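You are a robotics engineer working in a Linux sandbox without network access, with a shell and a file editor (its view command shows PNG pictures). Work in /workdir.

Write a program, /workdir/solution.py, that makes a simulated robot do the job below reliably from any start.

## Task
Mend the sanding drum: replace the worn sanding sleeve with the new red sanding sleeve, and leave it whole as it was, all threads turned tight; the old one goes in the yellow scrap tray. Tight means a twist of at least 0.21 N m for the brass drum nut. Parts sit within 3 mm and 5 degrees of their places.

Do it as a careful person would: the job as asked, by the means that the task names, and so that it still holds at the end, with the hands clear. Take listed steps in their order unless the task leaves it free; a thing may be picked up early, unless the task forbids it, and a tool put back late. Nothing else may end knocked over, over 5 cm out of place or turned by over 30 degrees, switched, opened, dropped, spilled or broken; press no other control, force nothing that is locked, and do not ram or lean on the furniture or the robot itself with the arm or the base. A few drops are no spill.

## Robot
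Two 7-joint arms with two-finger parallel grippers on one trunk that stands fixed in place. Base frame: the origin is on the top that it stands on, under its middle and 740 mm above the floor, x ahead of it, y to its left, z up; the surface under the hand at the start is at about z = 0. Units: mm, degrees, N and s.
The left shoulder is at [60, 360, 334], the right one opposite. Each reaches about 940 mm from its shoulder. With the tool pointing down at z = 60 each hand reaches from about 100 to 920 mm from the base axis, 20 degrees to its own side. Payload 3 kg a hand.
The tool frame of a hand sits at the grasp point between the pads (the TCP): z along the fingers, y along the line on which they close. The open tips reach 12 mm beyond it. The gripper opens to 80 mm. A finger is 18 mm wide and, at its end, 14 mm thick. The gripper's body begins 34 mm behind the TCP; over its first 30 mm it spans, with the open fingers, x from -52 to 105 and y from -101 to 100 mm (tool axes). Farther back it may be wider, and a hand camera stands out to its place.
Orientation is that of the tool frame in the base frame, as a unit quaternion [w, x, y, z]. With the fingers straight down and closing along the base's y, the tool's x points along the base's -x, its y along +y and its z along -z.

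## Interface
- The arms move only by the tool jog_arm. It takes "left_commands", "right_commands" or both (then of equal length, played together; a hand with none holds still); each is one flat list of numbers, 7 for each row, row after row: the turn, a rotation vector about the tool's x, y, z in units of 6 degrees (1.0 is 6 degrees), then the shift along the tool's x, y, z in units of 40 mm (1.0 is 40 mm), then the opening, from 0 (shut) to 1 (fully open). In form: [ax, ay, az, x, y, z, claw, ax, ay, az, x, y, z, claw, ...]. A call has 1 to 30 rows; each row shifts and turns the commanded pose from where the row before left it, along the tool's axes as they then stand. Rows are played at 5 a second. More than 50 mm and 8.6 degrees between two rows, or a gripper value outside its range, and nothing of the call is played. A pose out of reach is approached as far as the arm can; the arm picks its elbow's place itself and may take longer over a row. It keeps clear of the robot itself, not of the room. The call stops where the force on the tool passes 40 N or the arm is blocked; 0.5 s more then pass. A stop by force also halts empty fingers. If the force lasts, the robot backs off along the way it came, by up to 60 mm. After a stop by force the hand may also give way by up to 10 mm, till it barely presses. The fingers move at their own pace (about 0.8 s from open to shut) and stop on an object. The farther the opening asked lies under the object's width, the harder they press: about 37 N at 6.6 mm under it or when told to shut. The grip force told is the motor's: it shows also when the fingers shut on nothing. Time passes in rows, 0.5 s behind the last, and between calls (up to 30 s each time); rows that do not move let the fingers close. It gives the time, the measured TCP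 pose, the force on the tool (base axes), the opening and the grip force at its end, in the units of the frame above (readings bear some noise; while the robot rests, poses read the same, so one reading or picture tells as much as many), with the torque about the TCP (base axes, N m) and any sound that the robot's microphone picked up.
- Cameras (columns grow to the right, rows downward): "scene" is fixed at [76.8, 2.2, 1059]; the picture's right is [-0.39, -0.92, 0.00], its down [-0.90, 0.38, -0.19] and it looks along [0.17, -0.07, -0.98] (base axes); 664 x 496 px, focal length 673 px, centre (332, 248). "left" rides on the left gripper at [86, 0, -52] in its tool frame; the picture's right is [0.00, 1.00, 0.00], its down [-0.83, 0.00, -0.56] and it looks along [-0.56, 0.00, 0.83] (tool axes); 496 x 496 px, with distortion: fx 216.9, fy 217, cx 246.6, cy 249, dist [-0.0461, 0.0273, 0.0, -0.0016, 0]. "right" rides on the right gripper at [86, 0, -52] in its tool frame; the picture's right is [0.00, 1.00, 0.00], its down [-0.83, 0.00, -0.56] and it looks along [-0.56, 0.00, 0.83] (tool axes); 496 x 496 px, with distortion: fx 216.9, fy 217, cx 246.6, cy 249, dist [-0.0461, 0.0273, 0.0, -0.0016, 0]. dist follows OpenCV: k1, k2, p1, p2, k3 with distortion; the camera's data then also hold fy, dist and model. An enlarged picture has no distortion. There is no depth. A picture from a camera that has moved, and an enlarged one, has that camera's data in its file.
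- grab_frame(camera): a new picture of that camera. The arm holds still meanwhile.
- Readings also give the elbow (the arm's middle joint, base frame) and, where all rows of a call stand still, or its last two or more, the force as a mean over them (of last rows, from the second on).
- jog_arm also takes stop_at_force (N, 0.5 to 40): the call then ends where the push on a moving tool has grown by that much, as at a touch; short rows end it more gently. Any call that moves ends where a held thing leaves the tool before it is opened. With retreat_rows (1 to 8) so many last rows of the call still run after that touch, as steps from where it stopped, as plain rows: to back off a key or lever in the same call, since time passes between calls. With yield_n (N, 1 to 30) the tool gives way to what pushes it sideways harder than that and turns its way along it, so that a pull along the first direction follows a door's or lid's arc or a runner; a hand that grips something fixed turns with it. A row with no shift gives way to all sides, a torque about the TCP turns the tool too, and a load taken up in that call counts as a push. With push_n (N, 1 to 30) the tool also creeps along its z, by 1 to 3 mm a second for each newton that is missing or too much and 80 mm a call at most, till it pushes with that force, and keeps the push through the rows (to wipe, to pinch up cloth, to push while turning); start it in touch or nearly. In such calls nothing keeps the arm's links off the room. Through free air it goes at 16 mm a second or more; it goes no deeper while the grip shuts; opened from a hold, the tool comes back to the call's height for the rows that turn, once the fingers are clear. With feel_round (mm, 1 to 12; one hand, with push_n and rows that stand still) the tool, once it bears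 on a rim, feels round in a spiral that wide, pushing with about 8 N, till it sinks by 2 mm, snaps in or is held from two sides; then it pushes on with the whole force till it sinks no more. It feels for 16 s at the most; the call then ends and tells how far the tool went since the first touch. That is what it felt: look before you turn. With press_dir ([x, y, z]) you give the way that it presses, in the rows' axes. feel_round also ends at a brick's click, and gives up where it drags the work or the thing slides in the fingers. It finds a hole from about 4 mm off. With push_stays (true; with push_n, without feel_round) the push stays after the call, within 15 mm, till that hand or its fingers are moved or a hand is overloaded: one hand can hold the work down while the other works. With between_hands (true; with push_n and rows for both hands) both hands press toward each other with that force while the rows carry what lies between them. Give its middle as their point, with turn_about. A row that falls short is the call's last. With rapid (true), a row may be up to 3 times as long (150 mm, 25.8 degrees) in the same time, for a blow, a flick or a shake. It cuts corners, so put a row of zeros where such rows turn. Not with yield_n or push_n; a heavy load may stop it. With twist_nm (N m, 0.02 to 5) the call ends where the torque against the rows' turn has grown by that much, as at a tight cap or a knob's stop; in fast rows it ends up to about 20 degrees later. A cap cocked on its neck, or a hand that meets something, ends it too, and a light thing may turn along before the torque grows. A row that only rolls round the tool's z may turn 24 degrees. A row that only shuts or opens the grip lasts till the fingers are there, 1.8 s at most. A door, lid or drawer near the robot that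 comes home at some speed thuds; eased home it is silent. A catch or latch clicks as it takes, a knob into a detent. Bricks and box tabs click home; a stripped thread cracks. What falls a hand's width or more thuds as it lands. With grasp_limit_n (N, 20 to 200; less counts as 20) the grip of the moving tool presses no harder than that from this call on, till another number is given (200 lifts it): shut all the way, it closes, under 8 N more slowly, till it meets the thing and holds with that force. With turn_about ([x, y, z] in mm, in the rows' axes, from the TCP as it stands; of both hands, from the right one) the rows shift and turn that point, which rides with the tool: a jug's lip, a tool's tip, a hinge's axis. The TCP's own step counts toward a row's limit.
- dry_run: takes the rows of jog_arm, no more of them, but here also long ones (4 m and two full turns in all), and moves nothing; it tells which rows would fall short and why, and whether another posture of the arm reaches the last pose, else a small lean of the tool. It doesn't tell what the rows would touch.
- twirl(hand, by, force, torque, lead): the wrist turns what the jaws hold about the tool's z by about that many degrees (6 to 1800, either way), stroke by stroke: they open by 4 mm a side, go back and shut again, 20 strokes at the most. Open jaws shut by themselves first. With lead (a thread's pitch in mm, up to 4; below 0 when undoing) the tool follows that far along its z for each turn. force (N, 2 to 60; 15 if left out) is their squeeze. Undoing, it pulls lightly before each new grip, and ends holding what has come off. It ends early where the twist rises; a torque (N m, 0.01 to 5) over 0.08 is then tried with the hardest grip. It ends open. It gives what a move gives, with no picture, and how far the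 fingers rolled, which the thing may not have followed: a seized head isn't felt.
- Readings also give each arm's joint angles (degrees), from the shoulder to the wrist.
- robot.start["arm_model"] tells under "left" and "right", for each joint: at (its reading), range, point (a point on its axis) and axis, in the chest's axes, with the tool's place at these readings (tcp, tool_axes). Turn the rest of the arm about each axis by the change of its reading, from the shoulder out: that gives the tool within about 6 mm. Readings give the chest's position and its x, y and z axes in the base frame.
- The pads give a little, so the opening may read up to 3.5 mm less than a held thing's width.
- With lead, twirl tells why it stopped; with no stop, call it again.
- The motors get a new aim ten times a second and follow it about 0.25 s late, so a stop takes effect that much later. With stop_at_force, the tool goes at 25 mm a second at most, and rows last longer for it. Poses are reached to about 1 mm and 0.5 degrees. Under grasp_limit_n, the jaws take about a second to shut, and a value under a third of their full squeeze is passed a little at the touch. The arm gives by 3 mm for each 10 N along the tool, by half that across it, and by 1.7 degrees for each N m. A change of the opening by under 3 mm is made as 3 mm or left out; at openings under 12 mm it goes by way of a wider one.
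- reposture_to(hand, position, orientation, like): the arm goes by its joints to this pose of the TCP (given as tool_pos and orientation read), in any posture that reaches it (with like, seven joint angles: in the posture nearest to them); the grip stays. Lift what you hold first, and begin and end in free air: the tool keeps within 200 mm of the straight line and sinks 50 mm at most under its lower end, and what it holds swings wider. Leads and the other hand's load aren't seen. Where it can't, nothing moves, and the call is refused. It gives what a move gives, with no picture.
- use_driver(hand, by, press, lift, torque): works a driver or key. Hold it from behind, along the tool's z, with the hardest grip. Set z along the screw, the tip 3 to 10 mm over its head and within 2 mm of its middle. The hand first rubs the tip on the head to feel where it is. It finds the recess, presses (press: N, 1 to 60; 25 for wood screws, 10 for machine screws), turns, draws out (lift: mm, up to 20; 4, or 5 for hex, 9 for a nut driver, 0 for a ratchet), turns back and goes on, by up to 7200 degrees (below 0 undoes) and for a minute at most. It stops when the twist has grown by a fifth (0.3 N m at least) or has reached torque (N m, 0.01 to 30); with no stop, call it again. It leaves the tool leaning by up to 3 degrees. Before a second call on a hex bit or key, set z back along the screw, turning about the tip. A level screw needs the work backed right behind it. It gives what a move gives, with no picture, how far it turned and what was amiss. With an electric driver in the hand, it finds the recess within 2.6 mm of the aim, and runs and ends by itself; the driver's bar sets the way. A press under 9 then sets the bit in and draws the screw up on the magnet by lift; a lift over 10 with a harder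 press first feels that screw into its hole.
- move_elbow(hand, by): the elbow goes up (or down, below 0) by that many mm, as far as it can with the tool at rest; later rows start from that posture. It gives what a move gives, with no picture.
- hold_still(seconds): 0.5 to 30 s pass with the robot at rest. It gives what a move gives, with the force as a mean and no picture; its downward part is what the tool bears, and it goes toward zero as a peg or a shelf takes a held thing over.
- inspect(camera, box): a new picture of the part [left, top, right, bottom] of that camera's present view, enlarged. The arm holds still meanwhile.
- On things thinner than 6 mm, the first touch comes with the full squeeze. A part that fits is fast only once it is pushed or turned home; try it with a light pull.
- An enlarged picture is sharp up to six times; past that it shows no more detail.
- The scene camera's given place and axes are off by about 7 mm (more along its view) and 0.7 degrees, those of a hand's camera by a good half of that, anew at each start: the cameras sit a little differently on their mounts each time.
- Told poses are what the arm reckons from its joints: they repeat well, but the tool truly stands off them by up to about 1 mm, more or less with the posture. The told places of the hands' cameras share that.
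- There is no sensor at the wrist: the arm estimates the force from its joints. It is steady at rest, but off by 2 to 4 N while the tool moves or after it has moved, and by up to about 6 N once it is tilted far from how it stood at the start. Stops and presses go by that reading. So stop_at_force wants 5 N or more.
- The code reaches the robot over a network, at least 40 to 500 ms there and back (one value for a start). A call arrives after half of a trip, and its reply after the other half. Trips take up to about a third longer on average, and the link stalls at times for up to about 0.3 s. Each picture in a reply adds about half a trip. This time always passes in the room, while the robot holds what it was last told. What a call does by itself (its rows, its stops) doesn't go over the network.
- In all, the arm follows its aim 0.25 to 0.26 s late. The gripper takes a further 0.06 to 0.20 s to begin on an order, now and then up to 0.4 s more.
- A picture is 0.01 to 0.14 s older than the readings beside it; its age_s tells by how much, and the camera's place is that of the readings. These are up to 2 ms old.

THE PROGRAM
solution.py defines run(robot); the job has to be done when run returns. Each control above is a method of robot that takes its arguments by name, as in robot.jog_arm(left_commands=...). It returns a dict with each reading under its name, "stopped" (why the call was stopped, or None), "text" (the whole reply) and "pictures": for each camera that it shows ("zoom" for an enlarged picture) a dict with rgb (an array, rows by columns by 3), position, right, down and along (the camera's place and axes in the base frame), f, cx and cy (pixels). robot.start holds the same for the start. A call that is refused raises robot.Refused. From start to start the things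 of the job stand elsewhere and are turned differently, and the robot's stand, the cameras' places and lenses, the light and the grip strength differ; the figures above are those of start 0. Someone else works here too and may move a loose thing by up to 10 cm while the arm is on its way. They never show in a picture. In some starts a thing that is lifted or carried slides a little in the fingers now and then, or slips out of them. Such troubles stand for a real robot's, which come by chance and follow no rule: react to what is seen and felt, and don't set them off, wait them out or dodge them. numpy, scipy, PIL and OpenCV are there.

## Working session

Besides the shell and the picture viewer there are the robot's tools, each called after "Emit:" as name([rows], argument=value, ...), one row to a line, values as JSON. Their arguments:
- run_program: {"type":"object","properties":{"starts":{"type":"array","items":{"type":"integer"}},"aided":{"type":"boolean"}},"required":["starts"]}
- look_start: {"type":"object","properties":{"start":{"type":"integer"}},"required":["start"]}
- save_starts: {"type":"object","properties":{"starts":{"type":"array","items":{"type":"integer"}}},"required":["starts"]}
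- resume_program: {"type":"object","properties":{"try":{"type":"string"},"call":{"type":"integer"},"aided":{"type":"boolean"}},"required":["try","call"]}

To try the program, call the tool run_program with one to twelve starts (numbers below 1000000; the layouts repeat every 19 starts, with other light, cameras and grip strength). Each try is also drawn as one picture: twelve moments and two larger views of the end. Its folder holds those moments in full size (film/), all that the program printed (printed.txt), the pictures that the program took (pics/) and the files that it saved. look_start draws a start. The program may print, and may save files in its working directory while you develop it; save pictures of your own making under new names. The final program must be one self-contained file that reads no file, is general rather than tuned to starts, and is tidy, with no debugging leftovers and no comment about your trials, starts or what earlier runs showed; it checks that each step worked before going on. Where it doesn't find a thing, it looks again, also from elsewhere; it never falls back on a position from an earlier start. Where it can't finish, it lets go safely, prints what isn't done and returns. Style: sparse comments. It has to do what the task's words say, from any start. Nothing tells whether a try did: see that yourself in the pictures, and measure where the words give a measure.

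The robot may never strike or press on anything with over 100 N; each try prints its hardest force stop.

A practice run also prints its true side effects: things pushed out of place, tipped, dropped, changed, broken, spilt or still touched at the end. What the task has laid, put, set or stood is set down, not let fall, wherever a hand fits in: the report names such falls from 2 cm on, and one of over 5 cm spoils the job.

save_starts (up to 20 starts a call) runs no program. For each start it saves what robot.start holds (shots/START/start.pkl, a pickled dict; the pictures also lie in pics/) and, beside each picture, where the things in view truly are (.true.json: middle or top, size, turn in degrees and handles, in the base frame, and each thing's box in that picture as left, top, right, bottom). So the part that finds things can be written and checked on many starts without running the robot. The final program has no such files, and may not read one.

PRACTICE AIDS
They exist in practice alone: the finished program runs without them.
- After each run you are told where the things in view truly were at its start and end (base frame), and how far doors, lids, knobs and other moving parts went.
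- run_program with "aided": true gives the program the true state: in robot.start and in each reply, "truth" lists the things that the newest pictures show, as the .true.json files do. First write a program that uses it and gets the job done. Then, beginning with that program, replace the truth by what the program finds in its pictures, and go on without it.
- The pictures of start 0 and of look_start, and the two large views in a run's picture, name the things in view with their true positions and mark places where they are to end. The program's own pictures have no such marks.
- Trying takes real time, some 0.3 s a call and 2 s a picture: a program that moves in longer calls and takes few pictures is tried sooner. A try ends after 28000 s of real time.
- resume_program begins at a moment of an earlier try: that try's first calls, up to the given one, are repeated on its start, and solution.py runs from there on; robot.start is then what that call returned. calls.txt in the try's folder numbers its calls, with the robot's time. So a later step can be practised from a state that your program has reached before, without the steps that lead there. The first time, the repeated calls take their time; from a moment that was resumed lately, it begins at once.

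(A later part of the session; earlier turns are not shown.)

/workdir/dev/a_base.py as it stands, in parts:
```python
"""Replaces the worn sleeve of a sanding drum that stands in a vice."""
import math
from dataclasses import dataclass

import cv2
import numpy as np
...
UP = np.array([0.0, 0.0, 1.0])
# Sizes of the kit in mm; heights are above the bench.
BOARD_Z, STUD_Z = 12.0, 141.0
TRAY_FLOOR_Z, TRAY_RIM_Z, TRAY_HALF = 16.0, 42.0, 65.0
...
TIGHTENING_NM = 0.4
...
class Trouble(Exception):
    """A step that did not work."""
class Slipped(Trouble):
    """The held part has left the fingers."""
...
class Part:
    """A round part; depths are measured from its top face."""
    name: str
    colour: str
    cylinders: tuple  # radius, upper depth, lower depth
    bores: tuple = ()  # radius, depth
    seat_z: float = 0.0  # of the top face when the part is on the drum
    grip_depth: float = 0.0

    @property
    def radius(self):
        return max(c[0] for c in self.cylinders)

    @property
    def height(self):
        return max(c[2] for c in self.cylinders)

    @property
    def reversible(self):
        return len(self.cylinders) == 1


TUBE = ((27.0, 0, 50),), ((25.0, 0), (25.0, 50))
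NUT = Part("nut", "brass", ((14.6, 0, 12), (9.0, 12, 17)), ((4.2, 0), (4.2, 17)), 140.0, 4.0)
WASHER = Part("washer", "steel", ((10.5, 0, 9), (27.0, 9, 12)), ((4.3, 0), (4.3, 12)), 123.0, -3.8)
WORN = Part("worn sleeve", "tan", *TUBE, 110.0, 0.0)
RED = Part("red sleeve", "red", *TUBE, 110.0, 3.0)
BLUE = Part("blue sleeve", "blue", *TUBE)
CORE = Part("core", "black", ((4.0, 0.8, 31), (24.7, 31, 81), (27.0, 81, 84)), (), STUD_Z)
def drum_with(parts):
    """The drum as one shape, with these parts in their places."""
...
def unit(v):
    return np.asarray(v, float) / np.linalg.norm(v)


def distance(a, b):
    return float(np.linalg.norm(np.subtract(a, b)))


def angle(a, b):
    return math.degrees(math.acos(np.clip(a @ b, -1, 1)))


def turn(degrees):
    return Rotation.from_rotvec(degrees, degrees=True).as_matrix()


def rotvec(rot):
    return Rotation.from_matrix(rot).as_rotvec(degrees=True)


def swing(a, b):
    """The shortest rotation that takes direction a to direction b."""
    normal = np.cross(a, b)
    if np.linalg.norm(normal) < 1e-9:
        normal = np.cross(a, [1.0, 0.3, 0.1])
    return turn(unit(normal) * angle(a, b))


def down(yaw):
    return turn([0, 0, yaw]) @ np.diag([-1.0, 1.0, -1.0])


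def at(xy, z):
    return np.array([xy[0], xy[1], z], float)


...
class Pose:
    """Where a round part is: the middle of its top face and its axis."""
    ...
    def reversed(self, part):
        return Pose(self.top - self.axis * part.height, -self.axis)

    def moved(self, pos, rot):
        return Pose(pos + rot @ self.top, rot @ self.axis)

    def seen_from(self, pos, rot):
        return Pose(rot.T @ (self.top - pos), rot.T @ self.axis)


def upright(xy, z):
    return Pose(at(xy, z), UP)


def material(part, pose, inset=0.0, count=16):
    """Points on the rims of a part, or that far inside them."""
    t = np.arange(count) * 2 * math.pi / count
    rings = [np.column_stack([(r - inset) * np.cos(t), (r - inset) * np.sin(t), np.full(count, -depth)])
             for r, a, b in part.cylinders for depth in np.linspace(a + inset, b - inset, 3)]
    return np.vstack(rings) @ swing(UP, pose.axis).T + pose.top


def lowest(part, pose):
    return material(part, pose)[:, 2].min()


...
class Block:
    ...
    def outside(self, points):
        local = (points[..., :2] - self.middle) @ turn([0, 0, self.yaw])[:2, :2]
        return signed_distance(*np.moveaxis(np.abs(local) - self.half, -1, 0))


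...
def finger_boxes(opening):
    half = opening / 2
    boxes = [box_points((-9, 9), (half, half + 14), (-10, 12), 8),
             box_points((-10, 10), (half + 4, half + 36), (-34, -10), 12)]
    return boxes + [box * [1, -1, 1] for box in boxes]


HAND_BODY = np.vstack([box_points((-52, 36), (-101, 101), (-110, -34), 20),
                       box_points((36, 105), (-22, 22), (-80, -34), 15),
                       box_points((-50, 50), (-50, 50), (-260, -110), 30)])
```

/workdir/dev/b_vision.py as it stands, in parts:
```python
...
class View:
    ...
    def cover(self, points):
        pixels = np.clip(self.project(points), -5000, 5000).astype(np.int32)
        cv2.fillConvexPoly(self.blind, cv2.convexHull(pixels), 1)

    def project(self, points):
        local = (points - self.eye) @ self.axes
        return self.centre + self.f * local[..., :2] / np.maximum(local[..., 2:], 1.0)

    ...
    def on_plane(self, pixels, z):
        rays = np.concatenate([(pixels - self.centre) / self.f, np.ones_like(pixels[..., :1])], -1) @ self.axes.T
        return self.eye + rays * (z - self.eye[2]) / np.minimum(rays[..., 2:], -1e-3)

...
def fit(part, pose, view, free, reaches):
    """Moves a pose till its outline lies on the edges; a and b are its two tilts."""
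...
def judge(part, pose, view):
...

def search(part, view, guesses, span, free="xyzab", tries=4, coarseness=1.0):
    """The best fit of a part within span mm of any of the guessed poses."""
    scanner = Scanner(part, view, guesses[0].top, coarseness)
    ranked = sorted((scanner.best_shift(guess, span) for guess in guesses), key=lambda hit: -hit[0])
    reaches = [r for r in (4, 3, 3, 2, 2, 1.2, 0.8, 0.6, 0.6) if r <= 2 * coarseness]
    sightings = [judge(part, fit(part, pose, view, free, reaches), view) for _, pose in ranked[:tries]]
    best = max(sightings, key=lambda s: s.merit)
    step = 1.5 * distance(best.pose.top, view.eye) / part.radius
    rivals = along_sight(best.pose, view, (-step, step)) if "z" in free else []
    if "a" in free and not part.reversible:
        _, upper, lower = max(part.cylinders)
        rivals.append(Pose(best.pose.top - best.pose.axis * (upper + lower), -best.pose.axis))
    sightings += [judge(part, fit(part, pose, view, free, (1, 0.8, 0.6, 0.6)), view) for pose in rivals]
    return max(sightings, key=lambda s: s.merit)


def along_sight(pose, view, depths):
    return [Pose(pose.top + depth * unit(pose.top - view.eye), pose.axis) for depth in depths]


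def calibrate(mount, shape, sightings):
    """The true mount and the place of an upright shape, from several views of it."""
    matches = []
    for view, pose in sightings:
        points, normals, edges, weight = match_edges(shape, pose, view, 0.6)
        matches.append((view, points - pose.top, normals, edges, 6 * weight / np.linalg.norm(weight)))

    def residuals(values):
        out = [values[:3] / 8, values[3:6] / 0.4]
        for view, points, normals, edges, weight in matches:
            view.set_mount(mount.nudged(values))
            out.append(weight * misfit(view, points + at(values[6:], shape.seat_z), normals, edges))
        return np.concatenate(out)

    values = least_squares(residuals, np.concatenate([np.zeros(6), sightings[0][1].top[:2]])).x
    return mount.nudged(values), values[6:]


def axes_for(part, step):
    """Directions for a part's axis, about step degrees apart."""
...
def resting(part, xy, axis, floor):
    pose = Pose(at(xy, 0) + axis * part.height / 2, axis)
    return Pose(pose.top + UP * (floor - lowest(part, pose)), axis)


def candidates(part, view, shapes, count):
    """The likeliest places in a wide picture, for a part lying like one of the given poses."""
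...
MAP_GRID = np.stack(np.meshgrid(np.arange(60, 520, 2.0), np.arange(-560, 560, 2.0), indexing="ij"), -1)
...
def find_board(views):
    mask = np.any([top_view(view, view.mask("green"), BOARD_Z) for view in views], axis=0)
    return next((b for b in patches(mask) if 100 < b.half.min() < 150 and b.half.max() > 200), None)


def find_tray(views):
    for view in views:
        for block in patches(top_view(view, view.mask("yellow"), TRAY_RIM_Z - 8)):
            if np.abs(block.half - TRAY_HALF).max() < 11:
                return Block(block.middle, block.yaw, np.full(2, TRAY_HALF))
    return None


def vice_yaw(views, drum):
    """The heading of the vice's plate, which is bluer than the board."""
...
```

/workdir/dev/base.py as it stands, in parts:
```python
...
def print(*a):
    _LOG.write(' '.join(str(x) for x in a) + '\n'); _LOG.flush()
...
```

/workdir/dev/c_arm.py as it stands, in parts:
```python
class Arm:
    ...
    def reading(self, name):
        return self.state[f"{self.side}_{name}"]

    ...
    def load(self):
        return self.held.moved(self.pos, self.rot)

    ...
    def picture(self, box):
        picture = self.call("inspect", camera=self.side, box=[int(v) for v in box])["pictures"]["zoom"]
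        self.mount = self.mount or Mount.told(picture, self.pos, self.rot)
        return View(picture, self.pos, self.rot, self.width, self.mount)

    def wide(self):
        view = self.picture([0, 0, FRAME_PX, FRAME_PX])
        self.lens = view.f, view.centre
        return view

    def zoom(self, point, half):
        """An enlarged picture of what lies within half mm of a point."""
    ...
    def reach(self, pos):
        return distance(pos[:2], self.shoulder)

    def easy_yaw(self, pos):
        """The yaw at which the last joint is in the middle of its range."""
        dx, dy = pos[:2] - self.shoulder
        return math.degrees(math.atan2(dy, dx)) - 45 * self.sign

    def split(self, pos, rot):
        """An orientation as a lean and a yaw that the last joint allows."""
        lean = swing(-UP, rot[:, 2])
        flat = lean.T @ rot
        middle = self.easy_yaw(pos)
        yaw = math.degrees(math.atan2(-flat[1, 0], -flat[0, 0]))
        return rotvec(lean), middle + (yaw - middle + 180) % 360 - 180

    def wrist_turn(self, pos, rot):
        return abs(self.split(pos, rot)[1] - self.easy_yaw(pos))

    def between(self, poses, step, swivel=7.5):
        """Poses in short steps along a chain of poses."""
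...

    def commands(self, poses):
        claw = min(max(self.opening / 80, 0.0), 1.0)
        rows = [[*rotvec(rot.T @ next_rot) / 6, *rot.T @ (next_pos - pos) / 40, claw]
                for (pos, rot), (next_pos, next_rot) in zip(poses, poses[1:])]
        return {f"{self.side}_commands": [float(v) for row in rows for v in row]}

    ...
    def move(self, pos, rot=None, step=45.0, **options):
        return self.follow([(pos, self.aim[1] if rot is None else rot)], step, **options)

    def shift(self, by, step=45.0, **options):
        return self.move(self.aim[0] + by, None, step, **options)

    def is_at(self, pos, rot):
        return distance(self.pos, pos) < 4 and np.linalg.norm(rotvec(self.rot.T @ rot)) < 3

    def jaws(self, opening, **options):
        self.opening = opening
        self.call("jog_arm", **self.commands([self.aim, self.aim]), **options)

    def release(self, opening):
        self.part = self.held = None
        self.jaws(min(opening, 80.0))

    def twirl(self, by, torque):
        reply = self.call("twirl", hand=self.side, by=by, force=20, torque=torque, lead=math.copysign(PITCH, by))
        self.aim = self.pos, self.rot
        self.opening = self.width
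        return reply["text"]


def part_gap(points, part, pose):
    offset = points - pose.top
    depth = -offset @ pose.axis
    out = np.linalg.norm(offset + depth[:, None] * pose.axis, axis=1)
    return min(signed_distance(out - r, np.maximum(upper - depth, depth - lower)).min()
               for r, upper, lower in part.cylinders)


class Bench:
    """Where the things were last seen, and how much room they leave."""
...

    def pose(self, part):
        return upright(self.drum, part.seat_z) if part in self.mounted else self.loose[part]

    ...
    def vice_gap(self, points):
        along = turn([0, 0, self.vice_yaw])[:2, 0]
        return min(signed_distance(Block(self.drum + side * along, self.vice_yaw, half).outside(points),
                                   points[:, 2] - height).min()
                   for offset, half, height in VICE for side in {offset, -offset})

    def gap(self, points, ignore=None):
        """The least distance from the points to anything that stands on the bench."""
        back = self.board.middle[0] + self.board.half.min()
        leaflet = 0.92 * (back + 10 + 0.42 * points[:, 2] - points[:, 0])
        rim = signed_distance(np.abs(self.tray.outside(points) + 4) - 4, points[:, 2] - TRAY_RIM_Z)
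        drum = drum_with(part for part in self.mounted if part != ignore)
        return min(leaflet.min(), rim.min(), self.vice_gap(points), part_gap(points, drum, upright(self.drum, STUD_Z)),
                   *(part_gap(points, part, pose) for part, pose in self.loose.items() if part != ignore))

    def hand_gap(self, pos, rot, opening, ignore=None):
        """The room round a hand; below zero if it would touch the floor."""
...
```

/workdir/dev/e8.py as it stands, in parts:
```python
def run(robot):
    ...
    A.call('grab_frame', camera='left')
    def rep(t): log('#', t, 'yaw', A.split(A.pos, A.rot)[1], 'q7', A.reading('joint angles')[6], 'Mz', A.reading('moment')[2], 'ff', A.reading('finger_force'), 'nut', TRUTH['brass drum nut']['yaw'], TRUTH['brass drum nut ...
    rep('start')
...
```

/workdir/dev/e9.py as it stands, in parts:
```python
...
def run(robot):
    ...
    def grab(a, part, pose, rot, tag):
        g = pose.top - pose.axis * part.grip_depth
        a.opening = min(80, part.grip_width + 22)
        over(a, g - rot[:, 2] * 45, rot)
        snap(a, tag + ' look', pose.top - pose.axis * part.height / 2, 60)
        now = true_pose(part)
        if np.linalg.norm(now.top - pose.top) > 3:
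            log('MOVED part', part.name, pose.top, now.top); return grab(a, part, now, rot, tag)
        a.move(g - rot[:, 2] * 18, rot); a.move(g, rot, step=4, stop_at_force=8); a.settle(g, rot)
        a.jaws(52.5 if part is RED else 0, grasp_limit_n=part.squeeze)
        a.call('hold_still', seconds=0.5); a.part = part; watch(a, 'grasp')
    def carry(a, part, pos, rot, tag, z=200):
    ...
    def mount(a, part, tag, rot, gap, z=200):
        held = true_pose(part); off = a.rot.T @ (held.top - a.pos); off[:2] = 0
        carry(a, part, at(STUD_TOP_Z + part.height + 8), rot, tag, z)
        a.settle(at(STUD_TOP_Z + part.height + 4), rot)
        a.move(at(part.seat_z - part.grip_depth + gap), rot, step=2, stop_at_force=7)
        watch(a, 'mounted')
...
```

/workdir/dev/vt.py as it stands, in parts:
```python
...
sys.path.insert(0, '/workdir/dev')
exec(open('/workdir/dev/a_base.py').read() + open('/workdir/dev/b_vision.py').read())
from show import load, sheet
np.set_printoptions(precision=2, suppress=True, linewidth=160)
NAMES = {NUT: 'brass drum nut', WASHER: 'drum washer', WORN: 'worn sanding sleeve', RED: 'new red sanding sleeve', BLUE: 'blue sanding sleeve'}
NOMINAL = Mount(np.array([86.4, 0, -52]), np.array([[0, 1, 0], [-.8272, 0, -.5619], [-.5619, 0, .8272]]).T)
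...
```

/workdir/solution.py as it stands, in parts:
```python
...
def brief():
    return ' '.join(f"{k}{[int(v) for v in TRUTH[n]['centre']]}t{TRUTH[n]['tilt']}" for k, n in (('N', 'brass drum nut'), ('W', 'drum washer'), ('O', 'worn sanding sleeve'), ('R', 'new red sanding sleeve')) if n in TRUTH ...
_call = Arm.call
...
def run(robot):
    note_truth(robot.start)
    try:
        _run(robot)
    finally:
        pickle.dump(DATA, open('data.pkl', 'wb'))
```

```bash
cd /workdir; cat > dev/d_job.py <<'E'
SURE = 0.62  # the share of an outline from which a fit is believed
STANDOFF = 45.0


@dataclass
class Grasp:
    rot: np.ndarray
    axis: np.ndarray  # of the gripped end of the part, in the tool frame
    depth: float
    width: float
    opening: float

    def on(self, part, pose):
        planned = self.rot @ self.axis
        end = pose if pose.axis @ planned > 0 else pose.reversed(part)
        return end.top - end.axis * self.depth, swing(planned, end.axis) @ self.rot


class Worker:
    """Moves the arms about the bench and finds things on it."""

    def __init__(self, robot):
        state = dict(robot.start)
        self.arms = [Arm(robot, side, state) for side in ("left", "right")]
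        self.bench = Bench()
        self.last_seen = {}

    def other(self, arm):
        return self.arms[arm is self.arms[0]]

    def handiest(self, place):
        return sorted(self.arms, key=lambda arm: abs(arm.reach(place) - 490))

    def route(self, arm, pos, rot, then=()):
        """A way over the drum to a pose that the arm can follow, or None."""
        start, start_rot = arm.aim
        carried = np.vstack([HAND_BODY, *finger_boxes(80)] + ([material(arm.part, arm.held)] if arm.part else []))
        height = STUD_Z + 22 - min((carried @ r[2]).min() for _, r in arm.between([arm.aim, (pos, rot)], 1000, 20))
        rise, over = (at(start, max(start[2], height)), start_rot), (at(pos, max(pos[2], height)), rot)
        hub = at((310, 0), max(height, 230))
        for middle in ([], [(hub, start_rot), (hub, rot)]):
            route = [rise, *middle, over, (pos, rot)]
            clear = not self.bench.mapped or all(self.bench.hand_gap(p, r, arm.width, arm.part) > -8
                                                 for p, r in arm.between(route, 60, 30)[1:])
            if clear and arm.can_follow([*route, *then]):
                return route
        return None

    def travel(self, arm, route):
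        if not route:
            raise Trouble(f"the {arm.side} arm has no way to where it is needed")
        stopped = arm.follow(route, 30 if arm.part else 45)
        if stopped or not arm.is_at(*route[-1]):
            raise Trouble(f"the {arm.side} arm was held up on its way")

    def go(self, arm, pos, rot):
        self.rest(self.other(arm))
        self.travel(arm, self.route(arm, pos, rot))

    def rest(self, arm):
        pos, rot = np.array([470.0, 360 * arm.sign, 400]), down(0)
        if arm.is_at(pos, rot):
            return
        try:
            self.travel(arm, self.route(arm, pos, rot))
        except Slipped:
            raise
        except Trouble:
            arm.move(at(arm.pos, max(arm.pos[2], 280)), step=10, stop_at_force=15)
            arm.reposture(pos, rot)

    def tour(self, arms, near=None):
        """Wide pictures from one viewpoint after another."""
        stops = []
        if near is not None:
            pos = at((np.clip(near[0], 240, 360), near[1]), 300)
            stops += [(arms[0], pos, arms[0].easy_yaw(pos) + offset) for offset in (0, 100, -100)]
        stops += [(arm, (260, 35 + 165 * arm.sign, 400), 0) for arm in arms]
        stops += [(arm, (310, -60 * arm.sign, 380), -90 * arm.sign) for arm in arms]
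        stops += [(arm, (380, 170 * arm.sign, 400), -170 * arm.sign) for arm in arms]
        for arm, pos, yaw in stops:
            self.rest(self.other(arm))
            route = self.route(arm, np.array(pos, float), down(yaw))
            if route:
                self.travel(arm, route)
                yield arm, arm.wide()

    def survey(self):
        bench, views = self.bench, []
        for arm, view in self.tour(self.arms):
            views.append(view)
            bench.board = find_board(views)
            bench.tray = bench.tray or find_tray([view])
            if bench.drum is None:
                self.spot_drum(arm, view)
            for part in (RED, BLUE):
                if part not in bench.loose and len(views) > 1:
                    self.spot(arm, view, part)
            if len(views) > 1 and bench.board and bench.tray and bench.drum is not None and RED in bench.loose:
                bench.vice_yaw = vice_yaw(views, bench.drum)
                return
        raise Trouble("the board, the drum, the tray or the red sleeve is not to be seen")

    def spot_drum(self, arm, view):
        shape = self.bench.drum_shape()
        for place in candidates(shape, view, [upright((0, 0), STUD_Z)], 5):
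            close = arm.zoom(place, 75)
            seen = search(shape, close, along_sight(upright(place, STUD_Z), close, (-10, 0, 10)), 20, "xyz")
            if seen.share > SURE and abs(seen.pose.top[2] - STUD_Z) < 20:
                self.bench.drum = seen.pose.top[:2]
                return True
        return False

    def spot(self, arm, view, part):
        """Looks closely at the likely places in a wide picture, however the part may lie there."""
        bench, sightings, examined = self.bench, [], []

        def examine(place, floors, span):
            close = arm.zoom(place, part.radius + span + 22)
            guesses = []
            for axis in axes_for(part, 15 if part.reversible else 20):
                for floor in floors:
                    height = resting(part, place, axis, floor).middle(part)[2]
                    guesses.append(resting(part, close.on_plane(close.project(place), height), axis, floor))
            seen = search(part, close, guesses, span, tries=10)
            if seen.share > SURE and bench.could_hold(part, seen.pose):
                sightings.append(seen)
            return any(s.share > 0.8 for s in sightings)

        def places():
            for axes in ([UP], axes_for(part, 30)):
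                for place in candidates(part, view, [resting(part, (0, 0), axis, 10) for axis in axes], 3):
                    if all(distance(place[:2], other[:2]) > 15 for other in examined):
                        examined.append(place)
                        yield place, (10, 40), 18
                if bench.mapped and axes[-1] is UP:
                    yield at(bench.drum, 125), (60, 90, 111, 130), 35

        any(examine(*place) for place in places())
        if sightings:
            self.note(part, max(sightings, key=lambda s: s.share).pose)
        return bool(sightings)

    def note(self, part, pose):
        self.bench.loose[part] = pose.reversed(part) if part.reversible and pose.tilt > 90 else pose
        self.last_seen[part] = pose.top

    def find(self, part):
        near = self.last_seen[part]
        self.bench.loose.pop(part, None)
        if not any(self.spot(arm, view, part) for arm, view in self.tour(self.handiest(near), near)):
            raise Trouble(f"the {part.name} is not to be found")

    def look(self, arm, part, pose):
        """Measures a loose part near where it is expected; None if it is not there."""
        view = arm.zoom(pose.middle(part), part.radius + 28)
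        seen = search(part, view, along_sight(pose, view, (-8, 0, 8)), 14)
        if seen.share < SURE:
            return None
        pose, floor = seen.pose, self.bench.floor(seen.pose.top)
        if min(pose.tilt, 180 - pose.tilt) < 4 and abs(lowest(part, pose) - floor) < 4:
            level = resting(part, pose.middle(part), UP * np.sign(pose.axis[2]), floor)
            pose = fit(part, level, view, "xy", (2, 1, 0.6))
        self.note(part, pose)
        return pose

    def look_at_drum(self, arm):
        """Measures the drum anew; False if it had been moved."""
        bench = self.bench
        before = bench.drum
        view = arm.zoom(at(before, 105), 65)
        if arm.part:
            view.cover(material(arm.part, arm.load))
        seen = search(bench.drum_shape(), view, [upright(before, STUD_Z)], 12, "xy")
        if seen.share > SURE:
            bench.drum = seen.pose.top[:2]
            return distance(before, bench.drum) < 3
        for looker, view in self.tour([arm], before):
            if self.spot_drum(looker, view):
                bench.vice_yaw = vice_yaw([view], bench.drum)
                return False
        raise Trouble("the drum is not to be found")

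    def look_at_tray(self, arm):
        for _ in range(4):
            before = self.bench.tray
            rot = down(arm.easy_yaw(before.middle))
            self.go(arm, at(before.middle, 260) - 45 * rot[:, 0], rot)
            tray = find_tray([arm.wide()]) or next(filter(None, (find_tray([v]) for _, v in self.tour([arm]))), None)
            if not tray:
                break
            self.bench.tray = tray
            if distance(tray.middle, before.middle) < 7:
                return
        raise Trouble("the tray is not to be found")

    def calibrate(self, arm):
        """Finds how the hand's camera really sits, from views round the drum."""
        shape, sightings = self.bench.drum_shape(), []
        for offset, aside, z in ((0, 70, 215), (-90, 0, 185), (90, 0, 185), (90, -30, 270)):
            for _ in range(3):
                drum = self.bench.drum
                rot = down(arm.easy_yaw(drum) + offset)
                self.go(arm, at(drum, z) - aside * rot[:, 0], rot)
                view = arm.zoom(at(drum, 105), 75)
                seen = search(shape, view, along_sight(upright(drum, STUD_Z), view, (-14, -7, 0, 7, 14)), 25, "xyz")
                if seen.share > SURE:
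                    sightings.append((view, seen.pose))
                    break
                sightings.clear()
                any(self.spot_drum(arm, wide) for _, wide in self.tour([arm], drum))
        if len(sightings) < 4:
            return False
        arm.mount, self.bench.drum = calibrate(arm.mount, shape, sightings)
        return all(judge(shape, upright(self.bench.drum, STUD_Z), view).share > SURE for view, _ in sightings)


class Mender(Worker):
    """Picks parts up, puts them where they belong and checks that they got there."""

    def grasps(self, arm, part, pose, inverted, pitch):
        """Grasps at this pitch to the part's axis, each with its room, the best first."""
        found = []
        for end in (pose, pose.reversed(part)) if part.reversible else (pose.reversed(part) if inverted else pose,):
            width = 2 * (part.radius if inverted else part.cylinders[0][0])
            depth = part.height - 13.5 if inverted else part.grip_depth
            depth += 7 * math.sin(math.radians(pitch)) ** 2 * part.reversible
            frame = turn([0, 0, math.degrees(math.atan2(end.axis[1], end.axis[0]))]) @ turn([0, end.tilt, 0])
            for spin, lean in product(range(0, 360, 15), {pitch, -pitch}):
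                rot = frame @ down(spin) @ turn([0, lean, 0])
                wrist = arm.wrist_turn(end.top, rot)
                if rot[2, 2] > -0.5 or wrist > 150:
                    continue
                options = []
                for back in (0, 2, 4, 6):
                    pos = end.top - end.axis * (depth - back)
                    if part_gap(np.vstack(finger_boxes(width + 3)) @ rot.T + pos, part, pose) < 0.6:
                        continue
                    for slack in (22, 10):
                        room = min(self.bench.hand_gap(pos - out * rot[:, 2], rot, width + slack, part)
                                   for out in (0, STANDOFF))
                        cost = wrist / 30 + 2 * back - min(room, 12) - slack / 3
                        options.append((cost, room, Grasp(rot, rot.T @ end.axis, depth - back, width, width + slack)))
                    if options[-1][1] > -99:
                        break
                found += sorted(options, key=lambda o: (o[1] < 1.5, o[0]))[:1]
        return [option[1:] for option in sorted(found, key=lambda o: o[0])]

    def plan_grasp(self, part, pose, arms, blocked):
        ways = [(False, pitch) for pitch in range(0, 91, 15)] + [(True, 0), (True, 15), (True, 30)] * (not part.reversible)
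        for (least, most), way, arm in product(((1.5, math.inf), (-8, 1.5)), ways, arms):
            if not 300 < arm.reach(pose.top) < 850:
                continue
            for room, grasp in self.grasps(arm, part, pose, *way):
                if not least <= room < most or any(np.linalg.norm(rotvec(r.T @ grasp.rot)) < 35 for r in blocked):
                    continue
                pos, rot = grasp.on(part, pose)
                self.rest(self.other(arm))
                route = self.route(arm, pos - STANDOFF * rot[:, 2], rot, [(pos, rot), (pos + 90 * UP, rot)])
                if route:
                    return arm, grasp, route
        raise Trouble(f"no hand can get at the {part.name}")

    def recheck(self, arm, part, pose):
        """The part's pose if it is still about where it was, else None."""
        if part in self.bench.mounted:
            return self.bench.pose(part) if self.look_at_drum(arm) else None
        seen = self.look(arm, part, pose)
        if seen is None:
            del self.bench.loose[part]
        elif distance(seen.middle(part), pose.middle(part)) < 6 and angle(seen.axis, pose.axis) < 8:
            return seen
        return None

    def close_in(self, arm, part, pose, grasp):
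        """Takes the open fingers the last stretch to the part; False if something is in the way."""
        pos, rot = grasp.on(part, pose)
        arm.move(pos - 36 * rot[:, 2], rot)
        arm.move(pos, rot, step=4, stop_at_force=8)
        if distance(arm.pos, pos) > 2.5:
            arm.move(pos, rot, step=2, stop_at_force=10)
        return distance(arm.pos, pos) <= 2.5

    def grip(self, arm, part, pose, grasp):
        """Shuts the fingers; the sleeves are soft and bind on the core when squeezed."""
        arm.jaws(grasp.width - 1.5 if part is RED else 0, grasp_limit_n=22 if part.reversible else 200)
        arm.call("hold_still", seconds=0.5)
        if not -7 < arm.width - grasp.width < 3:
            return False
        end = pose.reversed(part) if part.reversible and pose.axis @ arm.rot @ grasp.axis < 0 else pose
        arm.part, arm.held = part, end.seen_from(arm.pos, arm.rot)
        return True

    def take(self, part, prefer=None):
        bench, blocked = self.bench, []
        for _ in range(8):
            if part not in bench.mounted and part not in bench.loose:
                self.find(part)
            pose = bench.pose(part)
            arms = sorted(self.handiest(pose.top), key=lambda a: a is not prefer)
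            arm, grasp, route = self.plan_grasp(part, pose, arms, blocked)
            arm.opening = grasp.opening
            self.travel(arm, route)
            pose = self.recheck(arm, part, pose)
            if pose is None:
                continue
            if not self.close_in(arm, part, pose, grasp):
                blocked.append(grasp.rot)
            elif self.grip(arm, part, pose, grasp):
                bench.loose.pop(part, None)
                return arm
            self.let_go(arm, grasp.opening)
        raise Trouble(f"the {part.name} could not be gripped")

    def let_go(self, arm, opening=None):
        arm.release(opening or arm.width + 16)
        arm.shift(-STANDOFF * arm.aim[1][:, 2], step=15)

    def check_grip(self, arm):
        """Measures how the held part sits in the fingers now."""
        part, pose = arm.part, arm.load
        view = arm.zoom(pose.middle(part) - 5 * UP, part.radius + 24)
        guesses = [Pose(pose.top - slide * UP, pose.axis) for slide in (0, 5, 10, 15, -5, -10)]
        guesses += [arm.held.moved(arm.pos, arm.rot @ turn([0, tilt, 0])) for tilt in (-25, -12, 12, 25)]
        seen = search(part, view, guesses, 5, tries=5)
        held = seen.pose.seen_from(arm.pos, arm.rot)
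        if seen.share > 0.5 and abs(held.middle(part)[1]) < 5 and held.axis @ arm.held.axis > 0:
            arm.held = held
        elif part is RED:
            raise Slipped(f"the {part.name} slipped out of the fingers")

    def lift(self, arm):
        part, bench = arm.part, self.bench
        if part is NUT and distance(arm.load.top[:2], bench.drum) < 3 and arm.load.tilt < 5:
            self.unscrew(arm)
        if part in bench.mounted:
            bench.mounted.remove(part)
        if arm.shift(25 * UP, step=5, stop_at_force=20):
            self.note(part, arm.load)
            self.let_go(arm)
            raise Trouble(f"the {part.name} is caught")

    def unscrew(self, arm):
        for attempt in range(8):
            start = arm.aim[0]
            if attempt or NUT not in self.bench.mounted:
                if not arm.shift(6 * UP, step=1.5, stop_at_force=8):
                    return
                arm.move(start)
            arm.twirl(-1080, 1.0)
            arm.jaws(0, grasp_limit_n=200)
        self.let_go(arm)
        raise Trouble("the nut does not come off")

    def placings(self, arm, part, held, rot, spots):
        """Hand poses that set a held part level on one of the spots, the best first."""
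        bench, axis = self.bench, rot @ held.axis
        level = UP * np.sign(axis[2]) if abs(axis[2]) > 0.7 else unit(axis * [1, 1, 0])
        rot = swing(axis, level) @ rot
        opening = min(2 * part.cylinders[0][0] + 16, 80)
        drop = (np.vstack([material(part, held), *finger_boxes(opening)]) @ rot[2]).min()
        options = []
        for spot in spots:
            floor = bench.floor(spot)
            room = bench.gap(material(part, resting(part, spot, level, floor), count=8), part)
            if room < 5 or not 330 < arm.reach(spot) < 700:
                continue
            path = np.linspace(at(bench.drum, 60), at(spot, 60), 12)
            over_things = sum(part_gap(path, other, pose) < 35 for other, pose in bench.loose.items() if other.reversible)
            for spin in range(0, 360, 30):
                spun = turn([0, 0, spin]) @ rot
                pos = at(spot - (spun @ held.middle(part))[:2], floor + 0.8 - drop)
                gap, wrist = bench.hand_gap(pos, spun, opening, part), arm.wrist_turn(pos, spun)
                if gap > 3 and wrist < 140:
                    cost = distance(spot, bench.drum) / 30 + wrist / 60 + 10 * over_things - min(gap, room, 25)
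                    options.append((cost, spot, pos, spun))
        return sorted(options, key=lambda option: option[0])

    def set_down(self, arm, spots):
        part, bench = arm.part, self.bench
        for _ in range(3):
            self.check_grip(arm)
            for _, spot, pos, rot in self.placings(arm, part, arm.held, arm.rot, spots)[:40]:
                route = self.route(arm, pos + 55 * UP, rot, [(pos, rot)])
                if route:
                    break
            else:
                break
            self.travel(arm, route)
            for force in (6, 10):
                arm.move(pos - 4 * UP, rot, step=4, stop_at_force=force)
                self.check_grip(arm)
                pose = arm.load
                if lowest(part, pose) < bench.floor(spot) + 5:
                    self.note(part, pose)
                    self.let_go(arm)
                    if self.look(arm, part, pose) is None:
                        self.find(part)
                    return
            arm.shift(55 * UP, step=15)
            spots = [other for other in spots if distance(other, spot) > 20]
        raise Trouble(f"there is no room to set the {part.name} down")

    def board_spots(self):
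        board = self.bench.board
        grid = MAP_GRID[::9, ::9].reshape(-1, 2)
        return list(grid[(board.outside(grid) < -38) & (self.bench.tray.outside(grid) > 20)])

    def park(self, arm):
        self.set_down(arm, self.board_spots())

    def scrap(self, arm):
        self.look_at_tray(arm)
        tray = self.bench.tray
        self.set_down(arm, [tray.middle + step for step in ((0, 0), (22, 0), (-22, 0), (0, 22), (0, -22))])
        self.look_at_tray(arm)
        if not self.is_scrapped():
            raise Trouble("the worn sleeve is not in the tray")

    def is_scrapped(self):
        pose = self.bench.loose.get(WORN)
        return bool(pose) and self.bench.tray.outside(pose.middle(WORN)) < -25 and lowest(WORN, pose) < TRAY_FLOOR_Z + 8

    def over_stud(self, arm, yaw, bottom):
        """The hand's pose that has the held part upright on the drum's axis, its bottom at that height."""
        rot = down(yaw) @ swing(arm.held.axis, -UP)
        return at(self.bench.drum, bottom) - rot @ arm.held.reversed(arm.part).top, rot

    def line_up(self, arm):
        """Brings the held part over the stud; gives the yaw for that."""
        part, bench = arm.part, self.bench
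        for _ in range(4):
            easy = arm.easy_yaw(bench.drum)
            yaw = np.clip(arm.split(arm.pos, arm.rot)[1], easy - 60, easy + 60)
            height = STUD_Z + 24 + material(part, arm.held)[:, 2].max()
            self.go(arm, at(bench.drum, max(height, 195)) - 70 * down(yaw)[:, 0], down(yaw))
            if self.look_at_drum(arm):
                break
        else:
            raise Trouble("the drum does not stand still")
        self.check_grip(arm)
        for offset in (0, 30, -30, 60, -60, 90, -90, 120, -120, 150, -150, 180):
            seat = self.over_stud(arm, yaw + offset, part.seat_z - part.height + 10)
            if bench.hand_gap(*seat, arm.width + 16) > 1 and arm.wrist_turn(*seat) < 140:
                route = self.route(arm, *self.over_stud(arm, yaw + offset, STUD_Z + 22), [seat])
                if route:
                    self.travel(arm, route)
                    return yaw + offset
        raise Trouble(f"the {part.name} cannot be brought over the drum")

    def install(self, arm):
        part, bench = arm.part, self.bench
        self.check_grip(arm)
        if arm.held.axis[2] > 0.5:
            arm = self.hand_over(arm)
        entry = CORE_Z if part is RED else STUD_Z
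        for miss in ((0, 0), (0, 0), (1, 0), (-1, 0), (0, 1), (0, -1)):
            yaw = self.line_up(arm)
            self.check_grip(arm)
            bench.drum = bench.drum + miss
            arm.move(*self.over_stud(arm, yaw, STUD_Z + 17))
            arm.move(*self.over_stud(arm, yaw, entry - 7), step=2.5, stop_at_force=7)
            self.check_grip(arm)
            bottom = arm.load.reversed(part).top
            if bottom[2] < entry - 3.5 and distance(bottom[:2], bench.drum) < 4:
                break
            arm.shift(20 * UP, step=5)
        else:
            raise Trouble(f"the {part.name} does not go onto the drum")
        rest = 5 if part is NUT else bottom[2] - (part.seat_z - part.height) + 1
        while rest > 0 and bench.hand_gap(arm.pos - rest * UP, arm.rot, arm.width + 4) < 2:
            rest -= 1
        arm.shift(-rest * UP, step=3, stop_at_force=15 if part is RED else 8)
        self.let_go(arm, arm.width + 22)
        self.last_seen[part] = at(bench.drum, part.seat_z)
        low, high = (-2, 13) if part is NUT else (-2, 2)
        if not low < self.height_on_drum(arm, part) - part.seat_z < high:
            raise Trouble(f"the {part.name} does not sit in its place")
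        if part is not NUT:
            del bench.loose[part]
            bench.mounted.append(part)

    def height_on_drum(self, arm, part):
        """The height of a part's top if it sits square on the drum's axis."""
        drum = self.bench.drum
        self.go(arm, at(drum, 185), down(arm.easy_yaw(drum)))
        pose = self.look(arm, part, upright(drum, part.seat_z + 4 * (part is NUT)))
        if pose is None:
            self.bench.loose.pop(part, None)
        return pose.top[2] if pose and distance(pose.top[:2], drum) < 2.5 and pose.tilt < 6 else math.inf

    def hand_over(self, giver):
        raise Trouble("no handover")

    def tighten(self, arm):
        self.install(arm)
        arm = next(a for a in self.arms if distance(a.pos[:2], self.bench.drum) < 10)
        for _ in range(3):
            top = self.bench.loose[NUT].top[2]
            arm.opening = 50
            grasp = Grasp(arm.aim[1], -UP, NUT.grip_depth, 2 * NUT.radius, 50)
            if not self.close_in(arm, NUT, upright(self.bench.drum, top), grasp):
                break
            tight = any("rose to the torque" in arm.twirl(720, TIGHTENING_NM) for _ in range(5))
            self.let_go(arm, 50)
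            height = self.height_on_drum(arm, NUT)
            if tight and abs(height - NUT.seat_z) < 2:
                del self.bench.loose[NUT]
                self.bench.mounted.append(NUT)
                return
            if tight or height == math.inf:
                break
        raise Trouble("the nut did not run home on its thread")

    def transfer(self, part, put, prefer=None):
        """Takes a part and puts it in its new place, picking it up again if it gets away."""
        for attempt in range(6, -1, -1):
            try:
                arm = self.take(part, prefer)
                self.lift(arm)
                return put(arm)
            except Slipped:
                self.after_slip()
                if put == self.park and self.lies_aside(part):
                    return None
            except Trouble:
                self.empty_hands()
                if not attempt:
                    raise
        raise Trouble(f"the {part.name} keeps slipping away")

    def after_slip(self):
        for arm in self.arms:
            if arm.part:
                self.last_seen[arm.part] = arm.pos
                if arm.part in self.bench.mounted:
                    self.bench.mounted.remove(arm.part)
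                arm.release(60 + 20 * arm.part.reversible)
                arm.call("hold_still", seconds=2)

    def lies_aside(self, part):
        self.find(part)
        place = self.bench.loose[part].top
        return place[2] < 70 and self.bench.tray.outside(place) > 20

    def empty_hands(self):
        for arm in self.arms:
            try:
                if arm.part:
                    self.park(arm)
            except Slipped:
                self.after_slip()

    def parker(self, part):
        """The arm that has the best place to put the part aside."""
        held = Pose(np.array([0, 0, -part.grip_depth]), -UP)
        costs = [min([option[0] for option in self.placings(arm, part, held, down(0), self.board_spots())], default=99)
                 + 4 * (arm.pos[2] > 350) for arm in self.arms]
        return self.arms[int(np.argmin(costs))]

    def prepare(self):
        self.survey()
        for arm in reversed(self.arms):
            if not (self.calibrate(arm) or self.calibrate(arm)):
                raise Trouble(f"the {arm.side} camera gives no steady view of the drum")

    def steps(self):
        return [("find the parts", self.prepare),
                ("take the nut off", lambda: self.transfer(NUT, self.park, self.parker(NUT))),
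                ("take the washer off", lambda: self.transfer(WASHER, self.park, self.parker(WASHER))),
                ("put the worn sleeve in the tray",
                 lambda: self.transfer(WORN, self.scrap, self.handiest(self.bench.tray.middle)[0])),
                ("fit the red sleeve", lambda: self.transfer(RED, self.install)),
                ("fit the washer", lambda: self.transfer(WASHER, self.install)),
                ("fit and tighten the nut", lambda: self.transfer(NUT, self.tighten))]


def run(robot):
    mender = Mender(robot)
    steps = mender.steps()
    try:
        while steps:
            steps[0][1]()
            steps.pop(0)
        print("The drum has its red sleeve, the nut is tight and the worn sleeve is in the tray.")
    except (Trouble, robot.Refused) as trouble:
        print(f"Stopped: {trouble}. Not done: {', '.join(name for name, _ in steps)}.")
    for arm in mender.arms:
        mender.rest(arm)
E
python3 - <<'E'
s=open('dev/a_base.py').read()
s=s.replace('from dataclasses import dataclass\n','from dataclasses import dataclass\nfrom itertools import product\n').replace('BOARD_Z, STUD_Z = 12.0, 141.0','BOARD_Z, CORE_Z, STUD_Z = 12.0, 111.0, 141.0').replace('140.0, 4.0)','140.0, 3.5)')
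open('dev/a_base.py','w').write(s)
s=open('dev/b_vision.py').read()
s=s.replace('''def search(part, view, guesses, span, free="xyzab", tries=4, coarseness=1.0):
    """The best fit of a part within span mm of any of the guessed poses."""
''','''def search(part, view, guesses, span, free="xyzab", tries=4):
    """The best fit of a part within span mm of any of the guessed poses."""
    coarseness = 1.6 if part.reversible else 1.0
''').replace('if r <= 2 * coarseness]','if r <= 2.5 * coarseness]')
open('dev/b_vision.py','w').write(s)
s=open('dev/c_arm.py').read()
s=s.replace('''    def pose(self, part):
''','''    @property
    def mapped(self):
        return self.vice_yaw is not None

    def drum_shape(self, without=None):
        return drum_with(part for part in self.mounted if part != without)

    def could_hold(self, part, pose):
        """Whether a part can lie like that: on the bench, on the vice or on the drum."""
        middle = pose.middle(part)
        aside = distance(middle[:2], self.drum) if self.mapped else math.inf
        ceiling = 145 if aside < 45 else 65 if aside < 130 else 45
        elsewhere = all(distance(middle, place.middle(other)) > 12 or other.radius != part.radius
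                        for other, place in self.loose.items() if other != part)
        return -14 < lowest(part, pose) < ceiling and elsewhere

    def pose(self, part):
''')
s=s.replace('''        drum = drum_with(part for part in self.mounted if part != ignore)
        return min(leaflet.min(), rim.min(), self.vice_gap(points), part_gap(points, drum, upright(self.drum, STUD_Z)),
''','''        drum = part_gap(points, self.drum_shape(ignore), upright(self.drum, STUD_Z))
        return min(leaflet.min(), rim.min(), self.vice_gap(points), drum,
''')
s=s.replace('''    def twirl(self, by, torque):''','''    def reposture(self, pos, rot):
        x, y, z, w = Rotation.from_matrix(rot).as_quat()
        self.call("reposture_to", hand=self.side, position=[float(v) for v in pos],
                  orientation=[float(v) for v in (w, x, y, z)])
        self.aim = self.pos, self.rot

    def twirl(self, by, torque):''')
open('dev/c_arm.py','w').write(s)
E
cat > dev/hook2.py <<'E'


import pickle, time, traceback, sys
np.set_printoptions(precision=1, suppress=True, linewidth=200)
_LOG = open('log.txt', 'w')
DATA, TRUTH, CUR = [], {}, {'depth': 0}
NAMES = {'nut': 'brass drum nut', 'washer': 'drum washer', 'worn sleeve': 'worn sanding sleeve', 'red sleeve': 'new red sanding sleeve', 'blue sleeve': 'blue sanding sleeve'}
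def log(*a):
    _LOG.write(' '.join(str(np.round(x, 1) + 0) if isinstance(x, np.ndarray) else f'{x:.2f}' if isinstance(x, float) else str(x) for x in a) + '\n'); _LOG.flush()
def note_truth(r):
    for x in r.get('truth') or []:
        if 'centre' in x: TRUTH[x['name']] = x
def brief():
    return ' '.join(f"{k}{[int(v) for v in TRUTH[n]['centre']]}t{TRUTH[n]['tilt']}".replace(' ', '') for k, n in zip('NWOR', NAMES.values()) if n in TRUTH)
_call = Arm.call
def call(self, name, **args):
    r = _call(self, name, **args)
    note_truth(r); CUR['n'] = CUR.get('n', 0) + 1
    extra = {k: v for k, v in args.items() if 'commands' not in k and k != 'hand'}
    lines = [l for l in r['text'].split('\n') if l and not l.startswith(('left', 'right', 'chest', 'time'))]
    if name == 'inspect':
        pic = dict(r['pictures']['zoom'])
        pic['rgb'] = cv2.imencode('.jpg', pic['rgb'], [cv2.IMWRITE_JPEG_QUALITY, 97])[1]
        tag = '<'.join(f.name for f in traceback.extract_stack()[-2:-7:-1] if f.name not in ('picture', 'wrapped', 'call', '<genexpr>'))
        DATA.append(dict(side=self.side, pos=self.pos, rot=self.rot, pic=pic, truth=dict(TRUTH), width=self.width, tag=tag, eye=self.mount and (self.mount.eye, self.mount.axes)))
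    else:
        log(f"  @{self.state['time']:.0f}", self.side[0], name[:5], *[f'{k[:9]}={v}' for k, v in extra.items()], 'p', self.pos, 'F', np.array(self.reading('force')), 'w', self.width, 'ff', self.reading('finger_force'), brief(), '|'.join(lines)[:110 if name != 'twirl' else 300])
    return r
Arm.call = call
_follow = Arm.follow
def follow(self, poses, step=45.0, **o):
    s = _follow(self, poses, step, **o)
    if not s: CUR.setdefault('land', []).append(self.pos - poses[-1][0])
    return s
Arm.follow = follow
_can = Arm.can_follow
def can_follow(self, poses):
    ok = _can(self, poses); CUR['dry'] = CUR.get('dry', 0) + 1
    return ok
Arm.can_follow = can_follow
_search = search
def search(part, view, guesses, span, free='xyzab', tries=4):
    s = _search(part, view, guesses, span, free, tries)
    t = TRUTH.get(NAMES.get(part.name))
    err = ['err', s.pose.middle(part) - t['centre'], 'truetilt', t['tilt']] if t else []
    DATA[-1].setdefault('fits', []).append((part.name, part.cylinders, part.bores, s.pose.top, s.pose.axis, s.share, [(g.top, g.axis) for g in guesses], span, free, tries))
    log('  S', len(DATA) - 1, traceback.extract_stack()[-2].name, part.name, 'share', float(s.share), 'top', s.pose.top, 'tilt', round(s.pose.tilt, 1), *err)
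    return s
def trace(name):
    f = getattr(Mender, name)
    def wrapped(self, *a, **k):
        log('>', name, *[getattr(x, 'name', getattr(x, 'side', '')) for x in a[:2]], 'n', CUR.get('n'), 'dry', CUR.get('dry'))
        try: r = f(self, *a, **k)
        except Exception as e:
            if not getattr(e, 'told', 0): log('!', name, type(e).__name__, e); e.told = 1
            raise
        if name == 'calibrate': log('  CAL', r, a[0].mount.eye, self.bench.drum, brief())
        if name == 'plan_grasp': log('  PLAN', r[0].side, 'lean/yaw', *r[0].split(r[2][-1][0], r[1].rot), 'axis', r[1].axis, 'depth', float(r[1].depth), 'open', r[1].opening, 'route', len(r[2]))
        return r
    setattr(Mender, name, wrapped)
for _n in ('survey', 'calibrate', 'transfer', 'find', 'plan_grasp', 'lift', 'set_down', 'install', 'line_up', 'hand_over', 'after_slip', 'look_at_tray'): trace(_n)
_run = run
def run(robot):
    note_truth(robot.start)
    try: _run(robot)
    except Exception:
        log('! CRASH', traceback.format_exc()); print(traceback.format_exc()[-600:])
    finally:
        log('LAND', np.std(CUR.get('land', [[0, 0, 0]]), 0) * 10, 'x0.1mm; cpu', time.process_time(), 'pics', len(DATA))
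        pickle.dump(DATA, open('data.pkl', 'wb'))
E
cat > dev/build.sh <<'E'
#!/bin/bash
cd /workdir; cat dev/a_base.py dev/b_vision.py dev/c_arm.py dev/d_job.py "$@" > solution.py; python3 -c "import ast;ast.parse(open('solution.py').read())" && wc -l solution.py
E
chmod +x dev/build.sh; dev/build.sh dev/hook2.py; python3 -m pyflakes solution.py 2>&1 | head
```

```text
1388 solution.py
python3.13: No module named pyflakes
```

Emit:
run_program(starts=[0,7], aided=true)

```text
start 0: the program ran to its end; ended at 847 s after 289 calls; force stops 1, the hardest at 43 N; side effects: none; picture: runs/012_start0/film.png
truly, at the start (base frame, mm): sanding drum middle [319.0, -49.0, 77.0], turned -74.0 degrees; new red sanding sleeve middle [198.0, -227.0, 37.0], turned 91.0 degrees; drum washer middle [316.0, -39.0, 117.0], turned -74.0 degrees; brass drum nut middle [316.0, -39.0, 131.0], turned -74.0 degrees; worn sanding sleeve middle [316.0, -39.0, 85.0], turned -74.0 degrees; yellow scrap tray top [310.0, 205.0, 16.0], turned -90.0 degrees; sanding drum leaflet middle [581.0, 60.0, 133.0], turned -83.0 degrees; blue sanding sleeve middle [350.0, -270.0, 37.0], turned -90.0 degrees; yellow scrap tray middle [310.0, 205.0, 27.0], turned -90.0 degrees
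truly, at the end (base frame, mm): sanding drum middle [308.0, -43.0, 77.0], turned -78.0 degrees; new red sanding sleeve middle [306.0, -33.0, 85.0], turned 103.0 degrees; drum washer middle [306.0, -33.0, 117.0], turned 6.0 degrees; brass drum nut middle [306.0, -32.0, 131.0], turned -89.0 degrees; worn sanding sleeve middle [310.0, 206.0, 41.0], turned -24.0 degrees; yellow scrap tray top [310.0, 205.0, 16.0], turned -90.0 degrees; blue sanding sleeve middle [350.0, -270.0, 37.0], turned -90.0 degrees; yellow scrap tray middle [310.0, 205.0, 27.0], turned -90.0 degrees
Stopped: the nut is caught. Not done: fit and tighten the nut.

start 7: the program ran to its end; ended at 725 s after 889 calls; force stops 0; side effects: none; picture: runs/012_start7/film.png
truly, at the start (base frame, mm): sanding drum middle [286.0, -111.0, 77.0], turned -74.0 degrees; new red sanding sleeve middle [151.0, -250.0, 37.0], turned -101.0 degrees; drum washer middle [283.0, -100.0, 117.0], turned -74.0 degrees; brass drum nut middle [283.0, -100.0, 131.0], turned -74.0 degrees; worn sanding sleeve middle [283.0, -100.0, 85.0], turned -74.0 degrees; blue sanding sleeve middle [300.0, -320.0, 37.0], turned -90.0 degrees; sanding drum leaflet middle [538.0, -144.0, 133.0], turned -94.0 degrees
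truly, at the end (base frame, mm): sanding drum middle [286.0, -110.0, 77.0], turned -73.0 degrees; new red sanding sleeve middle [193.0, -141.0, 38.0], turned -61.0 degrees; drum washer middle [186.0, 16.0, 18.0], turned -174.0 degrees; brass drum nut middle [239.0, 34.0, 21.0], turned 92.0 degrees; worn sanding sleeve middle [261.0, 156.0, 41.0], turned -24.0 degrees; sanding drum leaflet middle [538.0, -144.0, 133.0], turned -94.0 degrees; blue sanding sleeve middle [300.0, -320.0, 37.0], turned -90.0 degrees
Stopped: the drum does not stand still. Not done: fit the red sleeve, fit the washer, fit and tighten the nut.
```

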